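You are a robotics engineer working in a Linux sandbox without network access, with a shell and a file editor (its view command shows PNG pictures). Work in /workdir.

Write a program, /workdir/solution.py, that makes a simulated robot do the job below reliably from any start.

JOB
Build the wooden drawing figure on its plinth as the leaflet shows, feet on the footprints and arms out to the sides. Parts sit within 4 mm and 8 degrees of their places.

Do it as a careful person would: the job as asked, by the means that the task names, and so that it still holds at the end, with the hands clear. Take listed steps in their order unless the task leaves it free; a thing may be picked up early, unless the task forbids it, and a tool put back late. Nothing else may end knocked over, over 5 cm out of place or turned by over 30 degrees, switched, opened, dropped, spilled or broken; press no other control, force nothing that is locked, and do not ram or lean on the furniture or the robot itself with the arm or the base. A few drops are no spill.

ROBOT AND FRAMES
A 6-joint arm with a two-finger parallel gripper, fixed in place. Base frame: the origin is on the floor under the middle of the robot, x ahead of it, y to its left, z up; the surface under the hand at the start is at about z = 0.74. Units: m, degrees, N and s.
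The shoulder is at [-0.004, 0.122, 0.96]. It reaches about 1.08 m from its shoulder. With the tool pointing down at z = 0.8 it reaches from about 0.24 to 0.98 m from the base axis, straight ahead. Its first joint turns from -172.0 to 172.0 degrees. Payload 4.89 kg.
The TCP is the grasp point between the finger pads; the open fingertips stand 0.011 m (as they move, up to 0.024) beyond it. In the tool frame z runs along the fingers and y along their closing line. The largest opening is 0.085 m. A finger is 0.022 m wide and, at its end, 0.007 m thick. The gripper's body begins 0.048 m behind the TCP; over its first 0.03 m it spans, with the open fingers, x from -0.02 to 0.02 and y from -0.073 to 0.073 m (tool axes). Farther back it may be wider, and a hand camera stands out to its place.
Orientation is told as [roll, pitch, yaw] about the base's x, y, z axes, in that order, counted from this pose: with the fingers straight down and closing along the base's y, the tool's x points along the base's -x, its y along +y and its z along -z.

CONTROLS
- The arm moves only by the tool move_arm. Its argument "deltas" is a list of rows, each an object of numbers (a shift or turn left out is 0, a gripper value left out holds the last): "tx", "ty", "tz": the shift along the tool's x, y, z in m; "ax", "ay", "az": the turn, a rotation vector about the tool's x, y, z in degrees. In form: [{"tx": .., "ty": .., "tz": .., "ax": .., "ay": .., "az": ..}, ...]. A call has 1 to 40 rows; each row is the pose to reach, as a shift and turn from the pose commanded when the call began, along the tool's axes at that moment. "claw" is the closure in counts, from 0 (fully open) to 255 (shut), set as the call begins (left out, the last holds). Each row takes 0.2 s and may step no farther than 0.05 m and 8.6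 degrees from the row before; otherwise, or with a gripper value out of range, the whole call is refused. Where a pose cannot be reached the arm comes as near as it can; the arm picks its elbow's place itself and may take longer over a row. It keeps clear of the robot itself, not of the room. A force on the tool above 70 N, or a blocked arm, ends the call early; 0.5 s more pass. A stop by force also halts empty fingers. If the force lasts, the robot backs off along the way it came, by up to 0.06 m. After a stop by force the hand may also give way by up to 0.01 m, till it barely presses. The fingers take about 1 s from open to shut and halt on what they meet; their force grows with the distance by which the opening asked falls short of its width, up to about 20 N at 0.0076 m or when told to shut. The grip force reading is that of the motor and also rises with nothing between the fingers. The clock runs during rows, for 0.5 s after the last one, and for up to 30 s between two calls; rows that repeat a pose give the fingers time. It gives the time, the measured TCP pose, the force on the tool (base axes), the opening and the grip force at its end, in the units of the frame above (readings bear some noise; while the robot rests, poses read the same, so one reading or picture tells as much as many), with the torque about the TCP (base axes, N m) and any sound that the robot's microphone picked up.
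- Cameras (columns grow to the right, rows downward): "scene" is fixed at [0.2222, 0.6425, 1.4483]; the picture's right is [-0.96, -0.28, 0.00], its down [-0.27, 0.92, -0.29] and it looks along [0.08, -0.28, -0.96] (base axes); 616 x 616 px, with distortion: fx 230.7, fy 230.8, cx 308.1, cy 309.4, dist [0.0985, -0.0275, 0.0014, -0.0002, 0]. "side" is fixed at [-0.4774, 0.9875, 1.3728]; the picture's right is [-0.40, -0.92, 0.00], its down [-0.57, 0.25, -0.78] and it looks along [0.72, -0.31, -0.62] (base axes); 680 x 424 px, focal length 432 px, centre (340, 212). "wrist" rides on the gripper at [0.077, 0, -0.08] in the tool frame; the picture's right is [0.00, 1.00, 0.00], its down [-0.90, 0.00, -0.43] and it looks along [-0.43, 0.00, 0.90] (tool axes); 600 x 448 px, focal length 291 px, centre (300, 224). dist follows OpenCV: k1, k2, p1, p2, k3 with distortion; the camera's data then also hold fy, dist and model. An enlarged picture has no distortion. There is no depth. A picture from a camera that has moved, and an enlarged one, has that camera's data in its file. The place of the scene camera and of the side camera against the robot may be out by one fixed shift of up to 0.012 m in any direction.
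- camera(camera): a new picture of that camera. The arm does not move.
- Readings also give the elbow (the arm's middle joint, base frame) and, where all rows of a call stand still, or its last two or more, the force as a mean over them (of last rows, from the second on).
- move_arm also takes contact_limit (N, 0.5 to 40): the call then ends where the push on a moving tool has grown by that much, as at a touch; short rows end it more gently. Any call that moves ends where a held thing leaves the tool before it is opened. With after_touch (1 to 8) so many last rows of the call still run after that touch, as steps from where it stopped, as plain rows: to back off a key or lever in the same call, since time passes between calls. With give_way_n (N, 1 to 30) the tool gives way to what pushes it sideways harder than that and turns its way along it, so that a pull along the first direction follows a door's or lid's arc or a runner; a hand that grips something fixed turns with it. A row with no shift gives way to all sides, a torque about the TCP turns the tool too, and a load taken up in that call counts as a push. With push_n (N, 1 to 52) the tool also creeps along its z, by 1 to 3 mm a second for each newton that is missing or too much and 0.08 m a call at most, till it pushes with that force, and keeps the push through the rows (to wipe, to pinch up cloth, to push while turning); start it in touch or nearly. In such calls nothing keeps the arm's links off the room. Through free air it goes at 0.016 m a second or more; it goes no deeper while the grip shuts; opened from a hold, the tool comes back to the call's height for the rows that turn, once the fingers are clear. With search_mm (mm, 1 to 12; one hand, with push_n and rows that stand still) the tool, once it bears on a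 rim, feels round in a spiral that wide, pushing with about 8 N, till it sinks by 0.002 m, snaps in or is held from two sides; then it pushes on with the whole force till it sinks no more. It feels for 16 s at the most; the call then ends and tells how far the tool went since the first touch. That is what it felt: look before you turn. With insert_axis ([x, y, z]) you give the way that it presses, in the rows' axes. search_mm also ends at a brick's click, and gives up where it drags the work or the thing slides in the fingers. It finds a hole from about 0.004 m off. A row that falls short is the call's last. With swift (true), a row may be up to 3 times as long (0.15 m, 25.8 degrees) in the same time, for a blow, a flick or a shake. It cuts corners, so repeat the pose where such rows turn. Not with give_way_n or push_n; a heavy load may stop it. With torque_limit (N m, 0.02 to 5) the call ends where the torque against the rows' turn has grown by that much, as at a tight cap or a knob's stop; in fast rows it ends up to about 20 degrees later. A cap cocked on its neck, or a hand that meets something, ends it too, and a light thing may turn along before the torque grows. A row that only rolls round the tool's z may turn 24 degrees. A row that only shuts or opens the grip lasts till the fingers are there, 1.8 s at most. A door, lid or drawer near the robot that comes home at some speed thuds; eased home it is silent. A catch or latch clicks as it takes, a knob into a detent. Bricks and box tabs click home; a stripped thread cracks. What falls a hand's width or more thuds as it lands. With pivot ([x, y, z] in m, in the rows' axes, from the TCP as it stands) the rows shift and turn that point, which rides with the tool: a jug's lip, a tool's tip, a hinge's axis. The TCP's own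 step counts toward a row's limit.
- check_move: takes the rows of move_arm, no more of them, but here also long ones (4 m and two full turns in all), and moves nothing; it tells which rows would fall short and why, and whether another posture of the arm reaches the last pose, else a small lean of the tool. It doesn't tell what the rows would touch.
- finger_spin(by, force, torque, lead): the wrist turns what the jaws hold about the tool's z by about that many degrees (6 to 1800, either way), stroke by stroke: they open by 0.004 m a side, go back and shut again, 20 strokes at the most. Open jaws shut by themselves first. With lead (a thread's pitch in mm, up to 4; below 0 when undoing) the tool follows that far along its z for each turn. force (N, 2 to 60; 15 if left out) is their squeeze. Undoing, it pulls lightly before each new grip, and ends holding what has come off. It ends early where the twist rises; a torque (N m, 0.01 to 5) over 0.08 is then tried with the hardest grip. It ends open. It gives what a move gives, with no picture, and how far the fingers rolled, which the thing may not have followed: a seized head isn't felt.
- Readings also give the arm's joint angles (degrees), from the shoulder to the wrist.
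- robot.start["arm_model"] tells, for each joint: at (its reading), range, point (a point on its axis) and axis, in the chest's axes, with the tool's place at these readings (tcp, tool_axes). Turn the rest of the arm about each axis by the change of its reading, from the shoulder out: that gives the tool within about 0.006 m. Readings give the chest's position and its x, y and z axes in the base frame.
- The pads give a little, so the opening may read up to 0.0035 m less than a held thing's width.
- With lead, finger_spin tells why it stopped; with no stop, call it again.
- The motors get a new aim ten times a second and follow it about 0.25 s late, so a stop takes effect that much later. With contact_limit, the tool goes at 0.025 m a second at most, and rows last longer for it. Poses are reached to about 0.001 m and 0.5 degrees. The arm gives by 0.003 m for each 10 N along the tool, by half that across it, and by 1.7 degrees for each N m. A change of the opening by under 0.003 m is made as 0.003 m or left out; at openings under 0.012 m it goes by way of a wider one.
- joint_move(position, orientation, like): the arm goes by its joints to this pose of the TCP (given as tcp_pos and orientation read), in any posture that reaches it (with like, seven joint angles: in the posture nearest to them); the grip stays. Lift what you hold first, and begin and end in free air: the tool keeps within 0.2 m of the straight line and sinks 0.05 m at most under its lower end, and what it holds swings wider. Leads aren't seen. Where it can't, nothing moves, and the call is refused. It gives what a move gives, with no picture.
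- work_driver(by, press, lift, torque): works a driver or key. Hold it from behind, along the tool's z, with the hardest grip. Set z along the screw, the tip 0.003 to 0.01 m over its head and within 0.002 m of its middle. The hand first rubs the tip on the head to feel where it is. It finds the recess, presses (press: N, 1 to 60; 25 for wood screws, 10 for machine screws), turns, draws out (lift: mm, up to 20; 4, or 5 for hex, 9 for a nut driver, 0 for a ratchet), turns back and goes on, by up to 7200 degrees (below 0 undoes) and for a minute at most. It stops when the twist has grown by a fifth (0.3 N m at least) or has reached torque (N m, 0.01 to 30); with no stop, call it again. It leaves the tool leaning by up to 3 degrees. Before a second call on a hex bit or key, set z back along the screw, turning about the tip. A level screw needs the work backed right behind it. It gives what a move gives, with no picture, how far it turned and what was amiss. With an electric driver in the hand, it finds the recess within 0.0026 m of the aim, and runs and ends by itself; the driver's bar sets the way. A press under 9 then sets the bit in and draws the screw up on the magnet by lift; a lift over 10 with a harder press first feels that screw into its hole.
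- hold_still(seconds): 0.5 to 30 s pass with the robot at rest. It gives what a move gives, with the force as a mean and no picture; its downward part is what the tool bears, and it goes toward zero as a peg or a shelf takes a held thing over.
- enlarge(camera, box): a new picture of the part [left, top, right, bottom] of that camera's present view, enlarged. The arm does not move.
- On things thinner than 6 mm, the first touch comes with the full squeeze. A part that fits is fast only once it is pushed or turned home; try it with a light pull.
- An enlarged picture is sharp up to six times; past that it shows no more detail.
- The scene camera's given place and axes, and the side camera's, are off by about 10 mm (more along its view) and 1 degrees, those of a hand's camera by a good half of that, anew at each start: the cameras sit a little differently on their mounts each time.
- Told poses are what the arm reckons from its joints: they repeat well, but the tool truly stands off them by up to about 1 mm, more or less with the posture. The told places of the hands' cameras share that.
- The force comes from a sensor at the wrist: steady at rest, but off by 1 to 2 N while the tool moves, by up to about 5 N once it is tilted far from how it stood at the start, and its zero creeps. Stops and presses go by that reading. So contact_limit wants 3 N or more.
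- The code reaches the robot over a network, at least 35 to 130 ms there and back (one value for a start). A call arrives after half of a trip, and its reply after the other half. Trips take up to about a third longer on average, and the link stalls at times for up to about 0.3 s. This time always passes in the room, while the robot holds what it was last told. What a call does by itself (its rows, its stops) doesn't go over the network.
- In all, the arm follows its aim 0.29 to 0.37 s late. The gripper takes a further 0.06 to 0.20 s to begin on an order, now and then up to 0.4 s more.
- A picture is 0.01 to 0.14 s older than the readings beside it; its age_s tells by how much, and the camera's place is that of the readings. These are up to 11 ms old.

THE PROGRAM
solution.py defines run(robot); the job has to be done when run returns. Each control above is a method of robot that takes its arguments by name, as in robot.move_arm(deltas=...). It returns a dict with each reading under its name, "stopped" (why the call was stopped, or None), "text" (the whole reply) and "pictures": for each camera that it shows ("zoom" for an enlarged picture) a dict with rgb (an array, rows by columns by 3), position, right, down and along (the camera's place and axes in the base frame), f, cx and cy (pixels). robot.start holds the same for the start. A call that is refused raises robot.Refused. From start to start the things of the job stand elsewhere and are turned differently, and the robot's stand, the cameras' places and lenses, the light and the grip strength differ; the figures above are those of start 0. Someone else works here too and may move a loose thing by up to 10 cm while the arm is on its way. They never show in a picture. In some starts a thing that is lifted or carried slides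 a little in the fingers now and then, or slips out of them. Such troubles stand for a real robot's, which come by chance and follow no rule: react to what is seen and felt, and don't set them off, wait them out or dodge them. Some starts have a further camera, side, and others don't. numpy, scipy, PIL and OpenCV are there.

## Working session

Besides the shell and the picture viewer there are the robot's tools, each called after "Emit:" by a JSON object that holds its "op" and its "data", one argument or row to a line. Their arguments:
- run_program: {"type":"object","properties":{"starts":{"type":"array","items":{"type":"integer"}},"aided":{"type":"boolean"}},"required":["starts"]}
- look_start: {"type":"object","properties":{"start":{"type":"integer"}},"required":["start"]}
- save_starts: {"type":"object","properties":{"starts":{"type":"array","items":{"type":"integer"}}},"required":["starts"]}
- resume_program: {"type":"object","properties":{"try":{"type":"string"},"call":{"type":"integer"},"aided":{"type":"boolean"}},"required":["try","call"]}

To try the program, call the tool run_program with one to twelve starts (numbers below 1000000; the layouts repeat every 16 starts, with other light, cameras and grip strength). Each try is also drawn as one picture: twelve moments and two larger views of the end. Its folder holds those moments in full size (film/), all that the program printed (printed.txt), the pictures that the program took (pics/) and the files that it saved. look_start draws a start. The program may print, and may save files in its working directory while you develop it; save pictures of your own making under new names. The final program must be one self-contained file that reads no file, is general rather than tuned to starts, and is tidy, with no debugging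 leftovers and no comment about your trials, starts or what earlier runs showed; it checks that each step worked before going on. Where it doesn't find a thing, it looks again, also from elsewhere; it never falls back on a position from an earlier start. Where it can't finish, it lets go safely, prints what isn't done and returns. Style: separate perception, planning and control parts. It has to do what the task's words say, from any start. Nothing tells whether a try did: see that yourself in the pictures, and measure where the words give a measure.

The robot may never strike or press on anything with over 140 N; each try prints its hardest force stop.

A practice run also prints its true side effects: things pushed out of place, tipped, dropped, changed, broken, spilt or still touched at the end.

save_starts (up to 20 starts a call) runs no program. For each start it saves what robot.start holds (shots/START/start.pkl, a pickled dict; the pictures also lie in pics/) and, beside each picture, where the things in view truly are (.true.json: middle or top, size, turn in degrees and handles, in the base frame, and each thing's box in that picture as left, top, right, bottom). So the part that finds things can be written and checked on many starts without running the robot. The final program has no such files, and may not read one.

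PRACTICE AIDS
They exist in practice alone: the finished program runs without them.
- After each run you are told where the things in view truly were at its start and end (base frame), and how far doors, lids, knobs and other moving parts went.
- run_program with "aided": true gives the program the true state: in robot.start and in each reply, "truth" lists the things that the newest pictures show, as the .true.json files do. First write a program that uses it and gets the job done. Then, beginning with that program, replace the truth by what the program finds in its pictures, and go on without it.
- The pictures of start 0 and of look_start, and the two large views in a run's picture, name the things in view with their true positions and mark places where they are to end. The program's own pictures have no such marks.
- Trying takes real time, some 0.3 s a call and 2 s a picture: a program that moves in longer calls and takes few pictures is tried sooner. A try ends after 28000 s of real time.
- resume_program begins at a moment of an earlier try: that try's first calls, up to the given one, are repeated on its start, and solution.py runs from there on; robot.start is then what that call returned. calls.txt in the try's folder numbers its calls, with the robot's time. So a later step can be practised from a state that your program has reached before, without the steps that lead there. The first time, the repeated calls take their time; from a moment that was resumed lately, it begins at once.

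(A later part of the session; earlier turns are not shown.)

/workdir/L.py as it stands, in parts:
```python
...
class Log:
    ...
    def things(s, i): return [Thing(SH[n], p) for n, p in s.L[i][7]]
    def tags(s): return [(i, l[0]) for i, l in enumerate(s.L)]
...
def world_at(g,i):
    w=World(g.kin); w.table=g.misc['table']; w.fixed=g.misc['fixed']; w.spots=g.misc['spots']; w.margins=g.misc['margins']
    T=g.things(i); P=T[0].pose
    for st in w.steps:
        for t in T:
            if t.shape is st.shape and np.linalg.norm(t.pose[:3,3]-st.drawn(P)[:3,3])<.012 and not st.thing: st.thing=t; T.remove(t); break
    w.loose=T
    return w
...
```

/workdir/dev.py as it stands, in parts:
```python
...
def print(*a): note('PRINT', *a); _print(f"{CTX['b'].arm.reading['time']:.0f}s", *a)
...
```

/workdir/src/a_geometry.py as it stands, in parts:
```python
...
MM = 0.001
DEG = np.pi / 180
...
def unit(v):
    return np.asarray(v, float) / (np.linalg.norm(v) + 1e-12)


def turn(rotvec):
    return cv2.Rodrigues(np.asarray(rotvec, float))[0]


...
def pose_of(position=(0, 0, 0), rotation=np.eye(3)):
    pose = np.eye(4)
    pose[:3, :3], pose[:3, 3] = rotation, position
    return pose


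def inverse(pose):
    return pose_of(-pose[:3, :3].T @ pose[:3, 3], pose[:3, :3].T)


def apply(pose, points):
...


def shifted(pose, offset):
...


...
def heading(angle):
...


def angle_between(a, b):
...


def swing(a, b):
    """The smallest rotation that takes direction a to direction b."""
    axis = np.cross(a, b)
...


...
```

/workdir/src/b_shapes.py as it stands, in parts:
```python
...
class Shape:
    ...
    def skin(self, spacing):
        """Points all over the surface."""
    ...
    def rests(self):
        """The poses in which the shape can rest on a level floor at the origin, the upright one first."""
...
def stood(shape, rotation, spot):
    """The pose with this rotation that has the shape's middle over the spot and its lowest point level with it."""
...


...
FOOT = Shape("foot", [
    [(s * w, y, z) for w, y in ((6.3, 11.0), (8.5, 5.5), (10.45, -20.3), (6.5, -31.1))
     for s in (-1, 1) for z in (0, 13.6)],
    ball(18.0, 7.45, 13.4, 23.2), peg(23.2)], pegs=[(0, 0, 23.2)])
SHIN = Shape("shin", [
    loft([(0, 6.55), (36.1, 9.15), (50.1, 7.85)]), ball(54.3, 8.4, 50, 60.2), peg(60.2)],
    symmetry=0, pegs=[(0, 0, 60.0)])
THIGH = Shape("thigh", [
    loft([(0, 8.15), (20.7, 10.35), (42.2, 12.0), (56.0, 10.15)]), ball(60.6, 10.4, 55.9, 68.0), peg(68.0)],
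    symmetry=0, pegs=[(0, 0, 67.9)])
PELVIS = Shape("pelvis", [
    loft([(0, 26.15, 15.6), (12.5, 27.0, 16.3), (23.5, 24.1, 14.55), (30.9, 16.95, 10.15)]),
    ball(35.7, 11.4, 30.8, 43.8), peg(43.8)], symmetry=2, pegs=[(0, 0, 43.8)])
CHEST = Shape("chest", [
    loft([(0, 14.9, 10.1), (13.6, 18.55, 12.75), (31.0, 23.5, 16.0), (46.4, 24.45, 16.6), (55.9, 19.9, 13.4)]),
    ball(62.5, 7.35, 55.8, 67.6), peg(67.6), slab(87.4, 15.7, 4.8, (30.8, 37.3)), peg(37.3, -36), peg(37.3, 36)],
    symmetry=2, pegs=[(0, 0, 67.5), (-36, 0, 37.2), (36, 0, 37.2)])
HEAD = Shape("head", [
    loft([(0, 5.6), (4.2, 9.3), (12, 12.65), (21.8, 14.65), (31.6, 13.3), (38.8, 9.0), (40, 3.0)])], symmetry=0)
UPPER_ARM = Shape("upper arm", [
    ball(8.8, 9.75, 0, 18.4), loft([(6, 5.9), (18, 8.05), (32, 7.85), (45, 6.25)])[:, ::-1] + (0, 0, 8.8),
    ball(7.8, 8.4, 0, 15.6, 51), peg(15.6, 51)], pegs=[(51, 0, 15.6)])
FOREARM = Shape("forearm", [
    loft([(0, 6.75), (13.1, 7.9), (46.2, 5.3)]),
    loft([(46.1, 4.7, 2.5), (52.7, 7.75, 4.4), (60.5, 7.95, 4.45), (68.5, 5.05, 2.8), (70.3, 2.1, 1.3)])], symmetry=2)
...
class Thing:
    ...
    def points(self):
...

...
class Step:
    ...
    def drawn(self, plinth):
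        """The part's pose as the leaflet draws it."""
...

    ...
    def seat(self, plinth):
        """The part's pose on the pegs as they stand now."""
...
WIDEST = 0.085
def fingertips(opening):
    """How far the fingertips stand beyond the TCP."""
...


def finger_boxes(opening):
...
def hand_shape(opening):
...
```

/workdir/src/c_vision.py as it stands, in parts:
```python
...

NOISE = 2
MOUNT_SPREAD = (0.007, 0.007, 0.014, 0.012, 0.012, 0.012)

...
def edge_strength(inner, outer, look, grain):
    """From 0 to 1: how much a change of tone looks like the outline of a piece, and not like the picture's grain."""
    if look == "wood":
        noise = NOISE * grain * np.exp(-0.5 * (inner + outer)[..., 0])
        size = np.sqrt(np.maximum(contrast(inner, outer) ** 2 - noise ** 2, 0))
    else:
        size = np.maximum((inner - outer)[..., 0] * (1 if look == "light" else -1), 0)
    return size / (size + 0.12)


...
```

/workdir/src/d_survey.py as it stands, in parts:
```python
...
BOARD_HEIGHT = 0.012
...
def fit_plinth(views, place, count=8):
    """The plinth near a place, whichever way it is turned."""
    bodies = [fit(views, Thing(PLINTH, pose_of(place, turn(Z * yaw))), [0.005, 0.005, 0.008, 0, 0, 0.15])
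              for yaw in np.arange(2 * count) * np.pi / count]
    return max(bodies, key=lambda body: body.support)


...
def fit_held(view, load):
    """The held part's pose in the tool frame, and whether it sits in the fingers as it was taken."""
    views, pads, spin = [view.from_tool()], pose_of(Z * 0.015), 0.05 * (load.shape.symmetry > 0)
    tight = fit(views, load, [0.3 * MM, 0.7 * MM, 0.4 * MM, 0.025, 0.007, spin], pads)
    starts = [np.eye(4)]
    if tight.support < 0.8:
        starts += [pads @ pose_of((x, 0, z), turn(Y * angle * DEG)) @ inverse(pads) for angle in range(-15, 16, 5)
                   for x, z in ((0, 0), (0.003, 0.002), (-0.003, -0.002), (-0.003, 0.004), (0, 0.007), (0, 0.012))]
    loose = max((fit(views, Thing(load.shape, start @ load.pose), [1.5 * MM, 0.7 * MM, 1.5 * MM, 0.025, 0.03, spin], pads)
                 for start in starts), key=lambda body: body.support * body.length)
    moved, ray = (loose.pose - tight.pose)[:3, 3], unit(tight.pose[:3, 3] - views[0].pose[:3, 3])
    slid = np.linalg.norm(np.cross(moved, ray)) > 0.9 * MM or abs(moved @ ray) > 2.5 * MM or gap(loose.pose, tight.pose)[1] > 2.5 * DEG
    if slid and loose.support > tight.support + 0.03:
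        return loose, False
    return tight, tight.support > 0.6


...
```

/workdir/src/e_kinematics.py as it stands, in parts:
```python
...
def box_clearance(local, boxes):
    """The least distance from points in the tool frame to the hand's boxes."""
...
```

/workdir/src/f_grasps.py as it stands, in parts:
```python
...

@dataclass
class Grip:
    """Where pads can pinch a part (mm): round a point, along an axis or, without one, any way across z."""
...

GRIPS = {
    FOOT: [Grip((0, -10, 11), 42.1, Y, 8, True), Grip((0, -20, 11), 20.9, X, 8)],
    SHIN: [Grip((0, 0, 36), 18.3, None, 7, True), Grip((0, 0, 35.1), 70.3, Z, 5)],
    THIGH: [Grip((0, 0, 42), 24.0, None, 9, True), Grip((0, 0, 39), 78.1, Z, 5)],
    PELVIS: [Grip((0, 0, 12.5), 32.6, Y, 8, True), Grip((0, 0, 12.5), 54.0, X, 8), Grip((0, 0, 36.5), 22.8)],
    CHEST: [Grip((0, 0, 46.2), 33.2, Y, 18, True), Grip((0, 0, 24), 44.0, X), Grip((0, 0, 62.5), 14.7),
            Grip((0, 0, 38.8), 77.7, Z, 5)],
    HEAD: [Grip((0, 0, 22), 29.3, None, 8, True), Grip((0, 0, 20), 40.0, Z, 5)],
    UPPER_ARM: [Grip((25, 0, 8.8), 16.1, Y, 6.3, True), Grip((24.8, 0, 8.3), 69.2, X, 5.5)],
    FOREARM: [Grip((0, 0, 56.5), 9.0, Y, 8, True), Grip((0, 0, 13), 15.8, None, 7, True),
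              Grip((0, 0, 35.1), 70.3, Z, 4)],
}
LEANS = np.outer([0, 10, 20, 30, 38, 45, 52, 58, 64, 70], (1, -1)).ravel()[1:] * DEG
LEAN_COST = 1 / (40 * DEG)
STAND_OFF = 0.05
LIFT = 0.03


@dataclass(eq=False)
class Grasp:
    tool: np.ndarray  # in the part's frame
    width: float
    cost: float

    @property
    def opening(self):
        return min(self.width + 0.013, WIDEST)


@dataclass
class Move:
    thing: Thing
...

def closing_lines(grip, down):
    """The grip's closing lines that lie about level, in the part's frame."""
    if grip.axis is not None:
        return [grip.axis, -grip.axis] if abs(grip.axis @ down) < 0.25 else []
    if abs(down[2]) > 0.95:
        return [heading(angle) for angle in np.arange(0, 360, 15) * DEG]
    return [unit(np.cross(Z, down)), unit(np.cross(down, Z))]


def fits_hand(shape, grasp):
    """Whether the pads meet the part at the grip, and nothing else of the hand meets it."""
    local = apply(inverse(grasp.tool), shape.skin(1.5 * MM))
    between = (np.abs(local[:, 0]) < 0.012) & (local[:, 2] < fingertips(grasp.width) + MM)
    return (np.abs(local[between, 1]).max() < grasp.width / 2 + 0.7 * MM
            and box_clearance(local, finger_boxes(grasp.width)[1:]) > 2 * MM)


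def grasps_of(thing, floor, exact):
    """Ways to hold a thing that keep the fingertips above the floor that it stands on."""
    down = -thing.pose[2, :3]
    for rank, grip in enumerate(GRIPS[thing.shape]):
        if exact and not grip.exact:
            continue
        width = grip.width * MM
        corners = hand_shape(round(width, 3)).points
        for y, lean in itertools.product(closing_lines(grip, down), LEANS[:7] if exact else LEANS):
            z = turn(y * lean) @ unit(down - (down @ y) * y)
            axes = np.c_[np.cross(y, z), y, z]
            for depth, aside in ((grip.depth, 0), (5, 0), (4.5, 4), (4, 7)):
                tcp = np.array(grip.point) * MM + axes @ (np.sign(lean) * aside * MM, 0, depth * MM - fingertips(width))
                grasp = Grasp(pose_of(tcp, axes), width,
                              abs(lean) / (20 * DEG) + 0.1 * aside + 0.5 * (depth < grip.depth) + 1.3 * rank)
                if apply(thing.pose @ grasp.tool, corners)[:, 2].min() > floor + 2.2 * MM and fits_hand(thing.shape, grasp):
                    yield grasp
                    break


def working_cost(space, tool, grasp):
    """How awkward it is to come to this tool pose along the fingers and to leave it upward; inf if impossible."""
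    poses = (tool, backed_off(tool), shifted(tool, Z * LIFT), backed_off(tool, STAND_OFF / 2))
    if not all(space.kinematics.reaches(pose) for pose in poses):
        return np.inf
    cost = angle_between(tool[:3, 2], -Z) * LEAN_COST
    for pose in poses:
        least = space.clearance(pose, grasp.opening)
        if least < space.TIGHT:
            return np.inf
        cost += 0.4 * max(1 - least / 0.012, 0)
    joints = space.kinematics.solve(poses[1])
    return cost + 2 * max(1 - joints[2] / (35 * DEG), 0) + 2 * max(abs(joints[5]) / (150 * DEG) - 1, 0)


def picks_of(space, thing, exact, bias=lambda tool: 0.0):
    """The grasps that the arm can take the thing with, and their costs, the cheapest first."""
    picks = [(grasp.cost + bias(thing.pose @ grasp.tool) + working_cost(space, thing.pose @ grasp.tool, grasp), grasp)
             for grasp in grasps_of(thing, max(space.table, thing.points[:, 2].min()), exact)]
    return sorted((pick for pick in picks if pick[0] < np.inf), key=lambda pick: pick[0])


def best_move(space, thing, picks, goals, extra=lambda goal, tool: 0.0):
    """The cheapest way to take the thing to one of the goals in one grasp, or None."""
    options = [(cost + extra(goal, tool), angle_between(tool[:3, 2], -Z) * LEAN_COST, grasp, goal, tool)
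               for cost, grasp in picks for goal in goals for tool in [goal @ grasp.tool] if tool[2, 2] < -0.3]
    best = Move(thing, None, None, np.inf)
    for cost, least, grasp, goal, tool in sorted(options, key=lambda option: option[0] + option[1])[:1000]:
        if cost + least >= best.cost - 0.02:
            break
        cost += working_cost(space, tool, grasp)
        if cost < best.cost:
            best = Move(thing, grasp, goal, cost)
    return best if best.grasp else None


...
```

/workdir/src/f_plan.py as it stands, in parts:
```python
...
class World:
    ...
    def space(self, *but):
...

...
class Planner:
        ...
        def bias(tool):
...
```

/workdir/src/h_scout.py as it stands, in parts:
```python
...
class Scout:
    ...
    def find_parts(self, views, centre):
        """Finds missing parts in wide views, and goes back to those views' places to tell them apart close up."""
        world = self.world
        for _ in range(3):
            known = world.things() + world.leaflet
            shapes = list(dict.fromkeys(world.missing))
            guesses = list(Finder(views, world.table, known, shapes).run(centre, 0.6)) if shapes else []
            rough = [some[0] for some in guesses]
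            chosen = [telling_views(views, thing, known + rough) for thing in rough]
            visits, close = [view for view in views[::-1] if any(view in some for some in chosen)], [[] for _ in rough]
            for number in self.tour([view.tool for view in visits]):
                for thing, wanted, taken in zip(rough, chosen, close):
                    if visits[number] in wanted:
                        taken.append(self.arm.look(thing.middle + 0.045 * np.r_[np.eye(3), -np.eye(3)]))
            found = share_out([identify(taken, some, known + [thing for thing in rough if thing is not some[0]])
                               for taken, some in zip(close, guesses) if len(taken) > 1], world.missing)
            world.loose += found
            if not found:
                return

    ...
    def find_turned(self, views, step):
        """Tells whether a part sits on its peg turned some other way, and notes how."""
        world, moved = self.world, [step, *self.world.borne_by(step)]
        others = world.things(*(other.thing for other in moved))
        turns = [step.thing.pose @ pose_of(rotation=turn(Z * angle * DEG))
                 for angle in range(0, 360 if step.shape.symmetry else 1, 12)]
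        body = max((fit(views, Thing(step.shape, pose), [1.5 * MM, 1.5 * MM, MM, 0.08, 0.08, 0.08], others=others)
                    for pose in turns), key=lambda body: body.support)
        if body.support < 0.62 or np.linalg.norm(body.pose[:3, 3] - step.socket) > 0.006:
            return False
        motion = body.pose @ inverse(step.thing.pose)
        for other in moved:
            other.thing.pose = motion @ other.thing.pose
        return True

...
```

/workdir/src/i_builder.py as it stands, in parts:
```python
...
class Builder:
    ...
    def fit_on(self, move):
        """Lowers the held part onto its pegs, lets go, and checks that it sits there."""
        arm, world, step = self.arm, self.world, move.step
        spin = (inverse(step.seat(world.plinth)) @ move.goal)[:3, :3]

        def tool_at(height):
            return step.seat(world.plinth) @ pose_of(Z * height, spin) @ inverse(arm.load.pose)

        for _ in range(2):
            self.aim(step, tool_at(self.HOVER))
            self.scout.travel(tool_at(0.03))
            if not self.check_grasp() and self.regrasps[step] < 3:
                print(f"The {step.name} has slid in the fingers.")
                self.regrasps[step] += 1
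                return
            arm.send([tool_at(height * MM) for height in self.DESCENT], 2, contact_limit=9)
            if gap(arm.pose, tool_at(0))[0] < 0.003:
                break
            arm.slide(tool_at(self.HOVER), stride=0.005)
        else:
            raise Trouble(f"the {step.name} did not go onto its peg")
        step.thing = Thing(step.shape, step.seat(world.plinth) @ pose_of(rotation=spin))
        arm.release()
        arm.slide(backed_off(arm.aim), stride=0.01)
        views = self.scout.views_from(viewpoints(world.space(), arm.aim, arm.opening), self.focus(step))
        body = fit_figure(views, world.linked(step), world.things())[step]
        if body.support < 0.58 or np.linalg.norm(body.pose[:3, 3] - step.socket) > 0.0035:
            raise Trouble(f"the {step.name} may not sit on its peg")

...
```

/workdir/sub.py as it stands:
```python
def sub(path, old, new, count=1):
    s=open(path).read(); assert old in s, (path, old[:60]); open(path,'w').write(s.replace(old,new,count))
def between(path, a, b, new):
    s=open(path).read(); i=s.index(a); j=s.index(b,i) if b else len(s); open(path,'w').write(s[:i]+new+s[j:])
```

View /workdir/runs/016_start33/film.png

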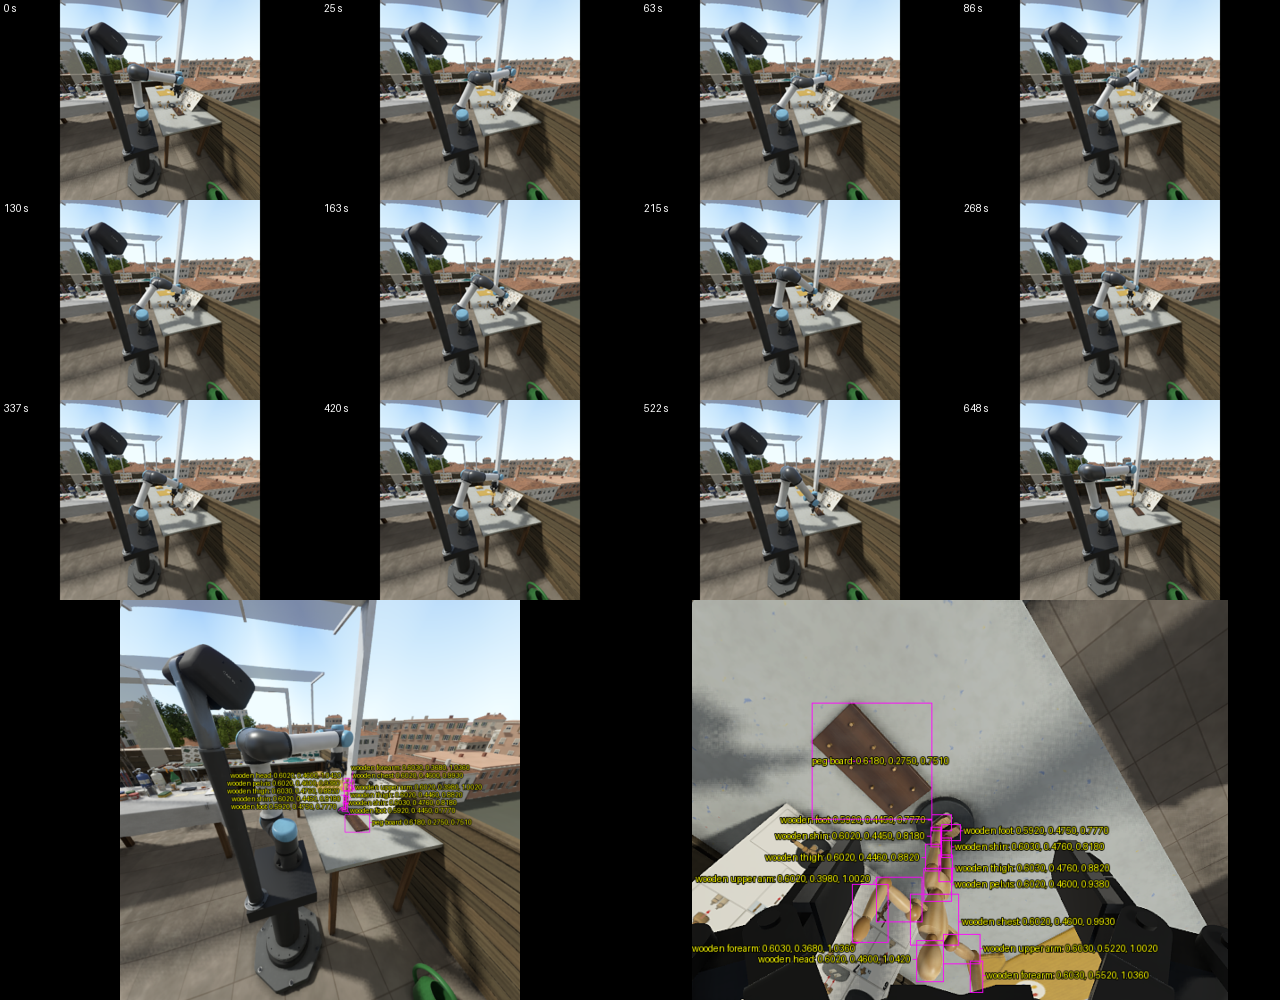

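```bash
cd /workdir; python3 - <<'EOF'
from sub import *
sub('src/c_vision.py','NOISE = 2\n','')
sub('src/c_vision.py','noise = NOISE * grain','noise = 2 * grain')
sub('src/d_survey.py','''key=lambda body: body.support * body.length)''','''key=lambda body: body.support)''')
sub('src/d_survey.py','loose.support > tight.support + 0.03','loose.support > tight.support + 0.05')
sub('src/i_builder.py','step.thing = Thing(step.shape, step.seat(world.plinth) @ pose_of(rotation=spin))','step.thing = Thing(step.shape, step.seat(world.plinth))')
sub('src/i_builder.py','for _ in range(2):\n            self.aim','for _ in range(3):\n            self.aim')
sub('src/h_scout.py','''        turns = [step.thing.pose @ pose_of(rotation=turn(Z * angle * DEG))
                 for angle in range(0, 360 if step.shape.symmetry else 1, 12)]
''','''        most = 180 // step.shape.symmetry if step.shape.symmetry else 0
        turns = [step.thing.pose @ pose_of(rotation=turn(Z * angle * DEG)) for angle in range(-most, most + 1, 10)]
''')
between('src/f_grasps.py','GRIPS = {','LEANS =','''GRIPS = {
    FOOT: [Grip((0, -10, 11), 42.1, Y, 8, True), Grip((0, -20, 11), 20.9, X, 8), Grip((0, 0, 18), 14.9),
           Grip((0, -20, 6.8), 13.6, Z, 6)],
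    SHIN: [Grip((0, 0, 36), 18.3, None, 7, True), Grip((0, 0, 35.1), 70.3, Z, 5), Grip((0, 0, 54.3), 16.8),
           Grip((0, 0, 10), 14.6)],
    THIGH: [Grip((0, 0, 42), 24.0, None, 9, True), Grip((0, 0, 39), 78.1, Z, 5), Grip((0, 0, 60.6), 20.8),
            Grip((0, 0, 12), 18.9)],
    PELVIS: [Grip((0, 0, 12.5), 32.6, Y, 8, True), Grip((0, 0, 12.5), 54.0, X, 8), Grip((0, 0, 36.5), 22.8),
             Grip((0, 0, 27), 53.9, Z, 5)],
    CHEST: [Grip((0, 0, 46.2), 33.2, Y, 18, True), Grip((0, 0, 24), 44.0, X), Grip((0, 0, 62.5), 14.7),
            Grip((0, 0, 38.8), 77.7, Z, 5), Grip((-37, 0, 34), 15.7, Y), Grip((37, 0, 34), 15.7, Y)],
    HEAD: [Grip((0, 0, 22), 29.3, None, 8, True), Grip((0, 0, 20), 40.0, Z, 5)],
    UPPER_ARM: [Grip((25, 0, 8.8), 16.1, Y, 6.3, True), Grip((24.8, 0, 8.3), 69.2, X, 5.5), Grip((25, 0, 8.8), 16.1, Z, 5),
                Grip((0, 0, 8.8), 19.5, Y, 5), Grip((51, 0, 7.8), 16.8, Y, 5)],
    FOREARM: [Grip((0, 0, 56.5), 9.0, Y, 8, True), Grip((0, 0, 13), 15.8, None, 7, True),
              Grip((0, 0, 35.1), 70.3, Z, 4), Grip((0, 0, 57), 15.9, X, 2.5)],
}
''')
between('src/f_grasps.py','@dataclass(eq=False)\nclass Grasp','@dataclass\nclass Move','''@dataclass(eq=False)
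class Grasp:
    tool: np.ndarray  # in the part's frame
    width: float
    cost: float
    cramped: bool = False  # whether it is for a part that is hemmed in

    @property
    def opening(self):
        return min(self.width + (0.006 if self.cramped else 0.013), WIDEST)


''')
between('src/f_grasps.py','def closing_lines','def working_cost','''def closing_lines(grip, down):
    """The grip's closing lines that lie about level, in the part's frame."""
    if grip.axis is not None:
        return [grip.axis, -grip.axis] if abs(grip.axis @ down) < 0.3 else []
    if abs(down[2]) > 0.95:
        return [heading(angle) for angle in np.arange(0, 360, 15) * DEG]
    return [unit(np.cross(Z, down)), unit(np.cross(down, Z))]


def fits_hand(shape, grasp):
    """Whether the pads meet the part at the grip, and nothing else of the hand meets it."""
    local = apply(inverse(grasp.tool), shape.skin(1.5 * MM))
    between = (np.abs(local[:, 0]) < 0.012) & (local[:, 2] < fingertips(grasp.width) + MM)
    return (np.abs(local[between, 1]).max() < grasp.width / 2 + 1.0 * MM
            and box_clearance(local, finger_boxes(grasp.width)[1:]) > 2 * MM)


def grasps_of(thing, floor, exact, cramped):
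    """Ways to hold a thing that keep the fingertips above the floor that it stands on."""
    down = -thing.pose[2, :3]
    shifts = (0, -4, 4, -8, 8) if cramped else (0,)
    for rank, grip in enumerate(GRIPS[thing.shape]):
        if exact and not grip.exact:
            continue
        width = grip.width * MM
        corners = hand_shape(round(width, 3)).points
        for y, lean, shift in itertools.product(closing_lines(grip, down), LEANS[:7] if exact else LEANS, shifts):
            z = turn(y * lean) @ unit(down - (down @ y) * y)
            axes = np.c_[np.cross(y, z), y, z]
            for depth, aside in ((grip.depth, 0), (min(grip.depth, 5), 0), (4.5, 4), (4, 7)):
                aside = np.clip(np.sign(lean) * aside + shift, -8, 8)
                tcp = np.array(grip.point) * MM + axes @ (aside * MM, 0, depth * MM - fingertips(width))
                cost = abs(lean) / (20 * DEG) + 0.1 * abs(aside) + 0.5 * (depth < grip.depth) + 1.3 * min(rank, 2)
                grasp = Grasp(pose_of(tcp, axes), width, cost + 1.5 * cramped, cramped)
                if apply(thing.pose @ grasp.tool, corners)[:, 2].min() > floor + 2.2 * MM and fits_hand(thing.shape, grasp):
                    yield grasp
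                    break


''')
sub('src/f_grasps.py','''        if least < space.TIGHT:
            return np.inf''','''        if least < (1.2 * MM if grasp.cramped else space.TIGHT):
            return np.inf''')
between('src/f_grasps.py','def picks_of','def best_move','''def picks_of(space, thing, exact, bias=lambda tool: 0.0):
    """The grasps that the arm can take the thing with, and their costs, the cheapest first."""
    picks = []
    for cramped in (False, True):
        for grasp in grasps_of(thing, max(space.table, thing.points[:, 2].min()), exact, cramped):
            tool = thing.pose @ grasp.tool
            picks.append((grasp.cost + bias(tool) + working_cost(space, tool, grasp), grasp))
        picks = sorted((pick for pick in picks if pick[0] < np.inf), key=lambda pick: pick[0])[:120]
        if picks and picks[0][0] < 4.5:
            break
    return picks


''')
EOF
cat > e2.py <<'EOF'
# offline: random landing places -> can the planner bring the part to its seat?
from L import *
import random
def scenario(g,seed):
    rng=np.random.default_rng(seed)
    first=next(i for i,t in g.tags() if 'take' in t); w=world_at(g,first); P=w.plinth
    k=int(rng.integers(1,14)) if len(sys.argv)<5 else int(sys.argv[4])
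    for st in w.steps[1:k+1]:
        t=min([t for t in w.loose if t.shape is st.shape],key=lambda t:rng.random()); w.loose.remove(t)
        if st is not w.steps[k]: st.thing=Thing(st.shape,st.drawn(P))
    st=w.steps[k]; sh=st.shape
    pts=np.concatenate([w.fixed]+[apply(o.pose,o.shape.skin(.002)) for o in w.things()]); pts=pts[pts[:,2]<w.table+.05]
    board=w.fixed[np.abs(w.fixed[:,2]-w.table-BOARD_HEIGHT)<1e-5]; tree=cKDTree(np.r_[pts,board-Z*.004,board-Z*.008])
    while True:
        rest=sh.rests[int(rng.integers(1,len(sh.rests))) if rng.random()<.85 else 0]; yaw=rng.random()*6.283
        s=rng.random(); spot=np.r_[(s*t.middle+(1-s)*P[:3,3])[:2]+rng.normal(size=2)*.04,w.table]
        pose=stood(sh,turn(Z*yaw)@rest[:3,:3],spot); d=lambda p: tree.query(apply(p,sh.skin(.003)))[0].min()
        if d(pose)>.004 and np.linalg.norm(spot-P[:3,3])>.07 and cKDTree(board[:,:2]).query(spot[:2])[0]>.006: break
    way=unit(np.cross(Z,pose[:3,2])) if not sh.symmetry or sh is FOREARM else heading(rng.random()*6.283)
    if np.linalg.norm(way)<.5: way=X
    way=way*rng.choice([-1,1]); touch=False
    for n in range(int(rng.random()*(.25 if not sh.symmetry or sh is FOREARM else .06)/.001)):
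        nxt=shifted(pose,way*.001)
        if d(nxt)<.0017: touch=True; break
        pose=nxt
    th=Thing(sh,pose); w.loose.append(th)
    return w,st,th,touch
def solve(w,st,th):
    pl=Planner(w); seq=[]; twins=[t for t in w.loose if t.shape is st.shape and t is not th]
    for n in range(6):
        moves=None
        for plan in (pl.fitting,pl.staging,pl.clearing):
            m=plan(th,st)
            if m: break
        if not m: return seq+['NONE']
        ln=[round(angle_between((p@m.grasp.tool)[:3,2],-Z)/DEG) for p in (m.thing.pose,m.goal)]
        seq.append(f"{'fit' if m.step else 'clear' if m.thing is not th else 'up' if m.goal[2,2]>.85 else 'lie'}{'!' if m.grasp.cramped else ''}({m.grasp.width*1000:.0f},{ln[0]},{ln[1]})")
        if m.step: return seq
        R=m.goal[:3,:3]
        if R[2,2]>.85: R=swing(R[:,2],Z)@R
        m.thing.pose=stood(m.thing.shape,R,np.r_[apply(m.goal,m.thing.shape.middle)[:2],w.table])
    return seq+['LOOP']
if __name__=='__main__':
    G=[Log(r) for r in sys.argv[1].split(',')]
    for seed in range(int(sys.argv[2]),int(sys.argv[3])):
        g=G[seed%len(G)]; w,st,th,touch=scenario(g,seed); loc=apply(inverse(w.plinth),th.middle); down=-th.pose[2,:3]; t0=time.time()
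        r=np.linalg.norm((th.middle-w.kinematics.base)[:2]); seq=solve(w,st,th)
        print(seed,st.name,loc[:2],'r%.2f'%r,'down',down.round(1),'T' if touch else '',' '.join(seq),'%.0fs'%(time.time()-t0),flush=True)
EOF
export OMP_NUM_THREADS=1 OPENBLAS_NUM_THREADS=1; R=016_start33,016_start34,016_start44,016_start47; (timeout 500 python3 e2.py $R 0 60 > o1.txt 2>&1 & timeout 500 python3 e2.py $R 60 120 > o2.txt 2>&1; wait); cat o1.txt o2.txt | wc -l; cat o1.txt o2.txt | grep -E "NONE|LOOP|Error|line"; head -30 o1.txt
```

```text
120
0 right forearm [ 0.13 -0.04] r0.59 down [-0.4  0.9  0.1] T NONE 0s
9 left thigh [0.06 0.09] r0.79 down [-0.9  0.5 -0.1] T lie(24,0,0) lie(24,0,0) lie(24,0,0) lie(24,0,0) lie(24,0,0) up(24,30,56) LOOP 3s
13 right forearm [0.07 0.02] r0.72 down [0.5 0.9 0. ] T NONE 0s
16 chest [-0.07 -0.15] r0.65 down [ 0.1  1.  -0.2]  lie(78,11,11) lie(78,11,11) lie(78,11,11) lie(78,11,11) lie(78,11,11) lie(78,11,11) LOOP 2s
19 chest [-0.2  -0.05] r0.74 down [ 0.1  1.  -0.2]  lie(78,11,11) lie(78,11,11) lie(78,11,11) lie(78,11,11) lie(78,11,11) lie(78,11,11) LOOP 2s
29 left forearm [0.1  0.12] r0.82 down [-0.  -1.   0.1] T lie(16,38,38) lie(16,10,10) lie(16,0,0) lie(16,0,0) lie(16,0,0) lie(16,0,0) LOOP 5s
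40 chest [-0.05 -0.17] r0.63 down [ 0.1  1.  -0.2]  lie(78,11,11) lie(78,11,11) lie(78,11,11) lie(78,11,11) lie(78,11,11) lie(78,11,11) LOOP 2s
41 head [ 0.31 -0.07] r0.58 down [ 0. -0.  1.]  lie(29,0,0) lie(29,0,0) lie(29,0,0) lie(29,0,0) lie(29,0,0) lie(29,0,0) LOOP 29s
44 head [0.1  0.21] r0.82 down [ 0. -0.  1.] T lie(29,0,0) lie(29,0,0) lie(29,0,0) lie(29,0,0) lie(29,0,0) lie(29,0,0) LOOP 19s
45 left forearm [0.06 0.12] r0.82 down [-0.  -1.   0.1]  NONE 0s
48 left foot [0.02 0.09] r0.76 down [ 1.   0.1 -0. ]  lie(14,10,10) lie(42,4,4) lie(42,4,4) lie(42,4,4) lie(42,4,4) lie(42,4,4) LOOP 6s
50 left upper arm [ 0.04 -0.07] r0.75 down [ 0.  -0.8 -0.6] T NONE 0s
52 left forearm [0.1  0.19] r0.81 down [ 1.  -0.1  0. ]  lie(16,0,0) lie(16,10,10) lie(16,10,10) lie(16,10,10) lie(16,10,10) lie(16,10,10) LOOP 3s
55 left forearm [ 0.07 -0.03] r0.58 down [-0.4  0.9  0.1] T NONE 0s
59 left upper arm [ 0.09 -0.04] r0.56 down [ 0.   0.8 -0.6] T NONE 1s
66 left forearm [ 0.17 -0.07] r0.70 down [0.5 0.9 0. ] T NONE 0s
68 pelvis [-0.15  0.01] r0.82 down [0.  1.  0.2]  lie(54,3,3) lie(54,3,3) lie(54,3,3) lie(54,3,3) lie(54,3,3) lie(54,3,3) LOOP 7s
73 left upper arm [0.05 0.08] r0.79 down [ 0.  -0.9  0.3]  NONE 0s
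75 head [0.11 0.17] r0.75 down [ 0. -0.  1.] T lie(29,0,0) lie(29,0,0) lie(29,0,0) lie(29,0,0) lie(29,0,0) lie(29,0,0) LOOP 23s
76 chest [-0.04 -0.18] r0.62 down [ 0.1  1.  -0.2]  lie(78,11,11) lie(78,11,11) lie(78,11,11) lie(78,11,11) lie(78,11,11) lie(78,11,11) LOOP 2s
80 right forearm [ 0.08 -0.11] r0.57 down [-0.9 -0.5  0. ]  lie(16,0,0) lie(16,0,0) lie(16,0,0) lie(16,0,0) lie(16,0,0) lie(16,0,0) LOOP 7s
86 left forearm [0.04 0.09] r0.89 down [-0.  -1.   0.1]  NONE 0s
87 head [ 0.12 -0.04] r0.55 down [ 0. -0.  1.] T lie(29,0,0) lie(29,0,0) lie(29,0,0) lie(29,0,0) lie(29,0,0) lie(29,0,0) LOOP 27s
89 right forearm [ 0.14 -0.04] r0.65 down [-0.4  0.9  0.1] T NONE 1s
91 right upper arm [ 0.09 -0.1 ] r0.51 down [ 0.   1.  -0.2]  lie(69,1,1) lie(69,1,1) lie(69,1,1) lie(69,1,1) lie(69,1,1) lie(69,1,1) LOOP 13s
93 left forearm [-0.   0.2] r0.92 down [ 0.8 -0.6  0. ] T lie!(16,38,38) lie(16,0,0) lie(16,0,0) lie(16,0,0) lie(16,0,0) lie(16,0,0) LOOP 2s
96 left upper arm [-0.04 -0.14] r0.64 down [ 0.  -1.  -0.2]  lie(69,1,1) lie(69,10,10) lie(69,10,10) lie(69,10,10) lie(69,10,10) lie(69,10,10) LOOP 3s
99 left forearm [0.02 0.07] r0.69 down [0.5 0.9 0. ] T NONE 0s
109 chest [-0.1   0.07] r0.85 down [ 0.1  1.  -0.2]  NONE 0s
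110 chest [-0.12  0.01] r0.91 down [ 0.1  1.  -0.2]  lie!(44,10,10) lie(78,11,11) lie(78,11,11) lie(78,11,11) lie(78,11,11) lie(78,11,11) LOOP 2s
118 left thigh [0.21 0.2 ] r0.94 down [-0.9  0.5 -0.1] T NONE 0s
0 right forearm [ 0.13 -0.04] r0.59 down [-0.4  0.9  0.1] T NONE 0s
1 pelvis [-0.1  -0.11] r0.70 down [0.  1.  0.2]  up(54,30,57) fit(33,0,0) 1s
2 left upper arm [ 0.12 -0.12] r0.67 down [ 0.   1.  -0.2]  up(69,45,20) fit(16,0,0) 2s
3 left upper arm [ 0.15 -0.05] r0.53 down [0.  0.9 0.3]  lie!(69,2,2) lie(69,10,68) up(69,38,13) fit(16,0,0) 2s
4 right upper arm [ 0.23 -0.09] r0.50 down [ 0.  -0.8 -0.6]  up(69,38,13) fit(16,0,0) 1s
5 head [ 0.25 -0.26] r0.41 down [-0. -0. -1.]  fit(29,0,0) 1s
6 left thigh [0.03 0.09] r0.89 down [-0.9  0.5 -0.1] T lie(24,10,10) lie(24,0,0) up(24,20,66) fit(24,0,0) 2s
7 left forearm [ 0.38 -0.18] r0.36 down [-0. -0. -1.]  fit(9,10,10) 1s
8 right upper arm [ 0.17 -0.07] r0.54 down [ 0.   1.  -0.2]  up(69,52,19) up(16,30,30) up(16,30,30) fit(16,20,20) 3s
9 left thigh [0.06 0.09] r0.79 down [-0.9  0.5 -0.1] T lie(24,0,0) lie(24,0,0) lie(24,0,0) lie(24,0,0) lie(24,0,0) up(24,30,56) LOOP 3s
10 left upper arm [-0.09 -0.13] r0.79 down [-0. -0. -1.]  fit(16,0,0) 0s
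11 left foot [-0.02 -0.13] r0.55 down [-0. -1. -0.]  up(21,70,20) fit(42,0,0) 0s
12 chest [ 0.05 -0.13] r0.57 down [-0. -0. -1.]  fit(33,0,0) 0s
13 right forearm [0.07 0.02] r0.72 down [0.5 0.9 0. ] T NONE 0s
14 left foot [-0.04  0.14] r0.98 down [-0. -1. -0.]  lie(21,20,20) up(21,10,52) fit(42,0,0) 1s
15 left forearm [ 0.27 -0.04] r0.51 down [-0. -0. -1.] T fit(9,0,0) 0s
16 chest [-0.07 -0.15] r0.65 down [ 0.1  1.  -0.2]  lie(78,11,11) lie(78,11,11) lie(78,11,11) lie(78,11,11) lie(78,11,11) lie(78,11,11) LOOP 2s
17 right upper arm [ 0.04 -0.16] r0.58 down [ 0.  -0.9  0.3]  lie(69,64,6) up(69,38,13) up(16,30,30) fit(16,0,0) 2s
18 right forearm [ 0.14 -0.06] r0.71 down [-0. -0. -1.] T fit(9,30,30) 0s
19 chest [-0.2  -0.05] r0.74 down [ 0.1  1.  -0.2]  lie(78,11,11) lie(78,11,11) lie(78,11,11) lie(78,11,11) lie(78,11,11) lie(78,11,11) LOOP 2s
20 right forearm [ 0.25 -0.29] r0.32 down [-0.9 -0.5  0. ]  up(16,70,21) fit(9,20,20) 1s
21 left shin [ 0.16 -0.11] r0.57 down [ 1.  -0.1 -0.1]  up(18,38,48) fit(18,0,0) 1s
22 left upper arm [ 0.08 -0.09] r0.72 down [ 0.  -0.9  0.3]  lie(69,2,2) lie(69,10,68) up(69,38,13) fit(16,0,0) 3s
23 right foot [ 0.   -0.12] r0.55 down [-0.  1. -0.]  up(21,10,66) fit(42,0,0) 1s
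24 right thigh [0.14 0.19] r0.79 down [-0.9  0.5 -0.1] T lie(24,30,30) up(24,20,66) fit(24,0,0) 1s
25 pelvis [-0.08 -0.05] r0.74 down [-0. -0. -1.]  fit(33,0,0) 0s
26 right forearm [ 0.1  -0.14] r0.67 down [-0. -0. -1.]  fit(9,30,30) 1s
27 right foot [-0.06 -0.15] r0.57 down [-0.  1. -0.]  up(21,10,66) fit(42,0,0) 1s
28 head [0.23 0.09] r0.66 down [-0. -0. -1.] T fit(29,0,0) 0s
29 left forearm [0.1  0.12] r0.82 down [-0.  -1.   0.1] T lie(16,38,38) lie(16,10,10) lie(16,0,0) lie(16,0,0) lie(16,0,0) lie(16,0,0) LOOP 5s
```

```bash
cd /workdir && ls && wc -l src/*.py
```

```text
L.py
build.sh
cal0.py
d1.py
d2.py
d3.py
d4.py
d5.py
d6.py
d7.py
d8.py
d9.py
dev.py
e1.py
e2.py
exp1.py
exp2.py
exp3.py
exp4.py
exp4r.py
exp5.py
exp6.py
exp7.py
exp8.py
exp_common.py
fit0.py
lib0.py
mount004.npy
o1.txt
o2.txt
old
pics
q.py
rect0.py
runs
shape0.py
shape1.py
shots
show.py
solution.py
src
start0
sub.py
t1.py
t2.py
t3.py
v
    97 src/a_geometry.py
   257 src/b_shapes.py
   317 src/c_vision.py
   334 src/d_survey.py
   180 src/e_kinematics.py
   183 src/f_grasps.py
   188 src/f_plan.py
   120 src/g_arm.py
   194 src/h_scout.py
   192 src/i_builder.py
  2062 total
```

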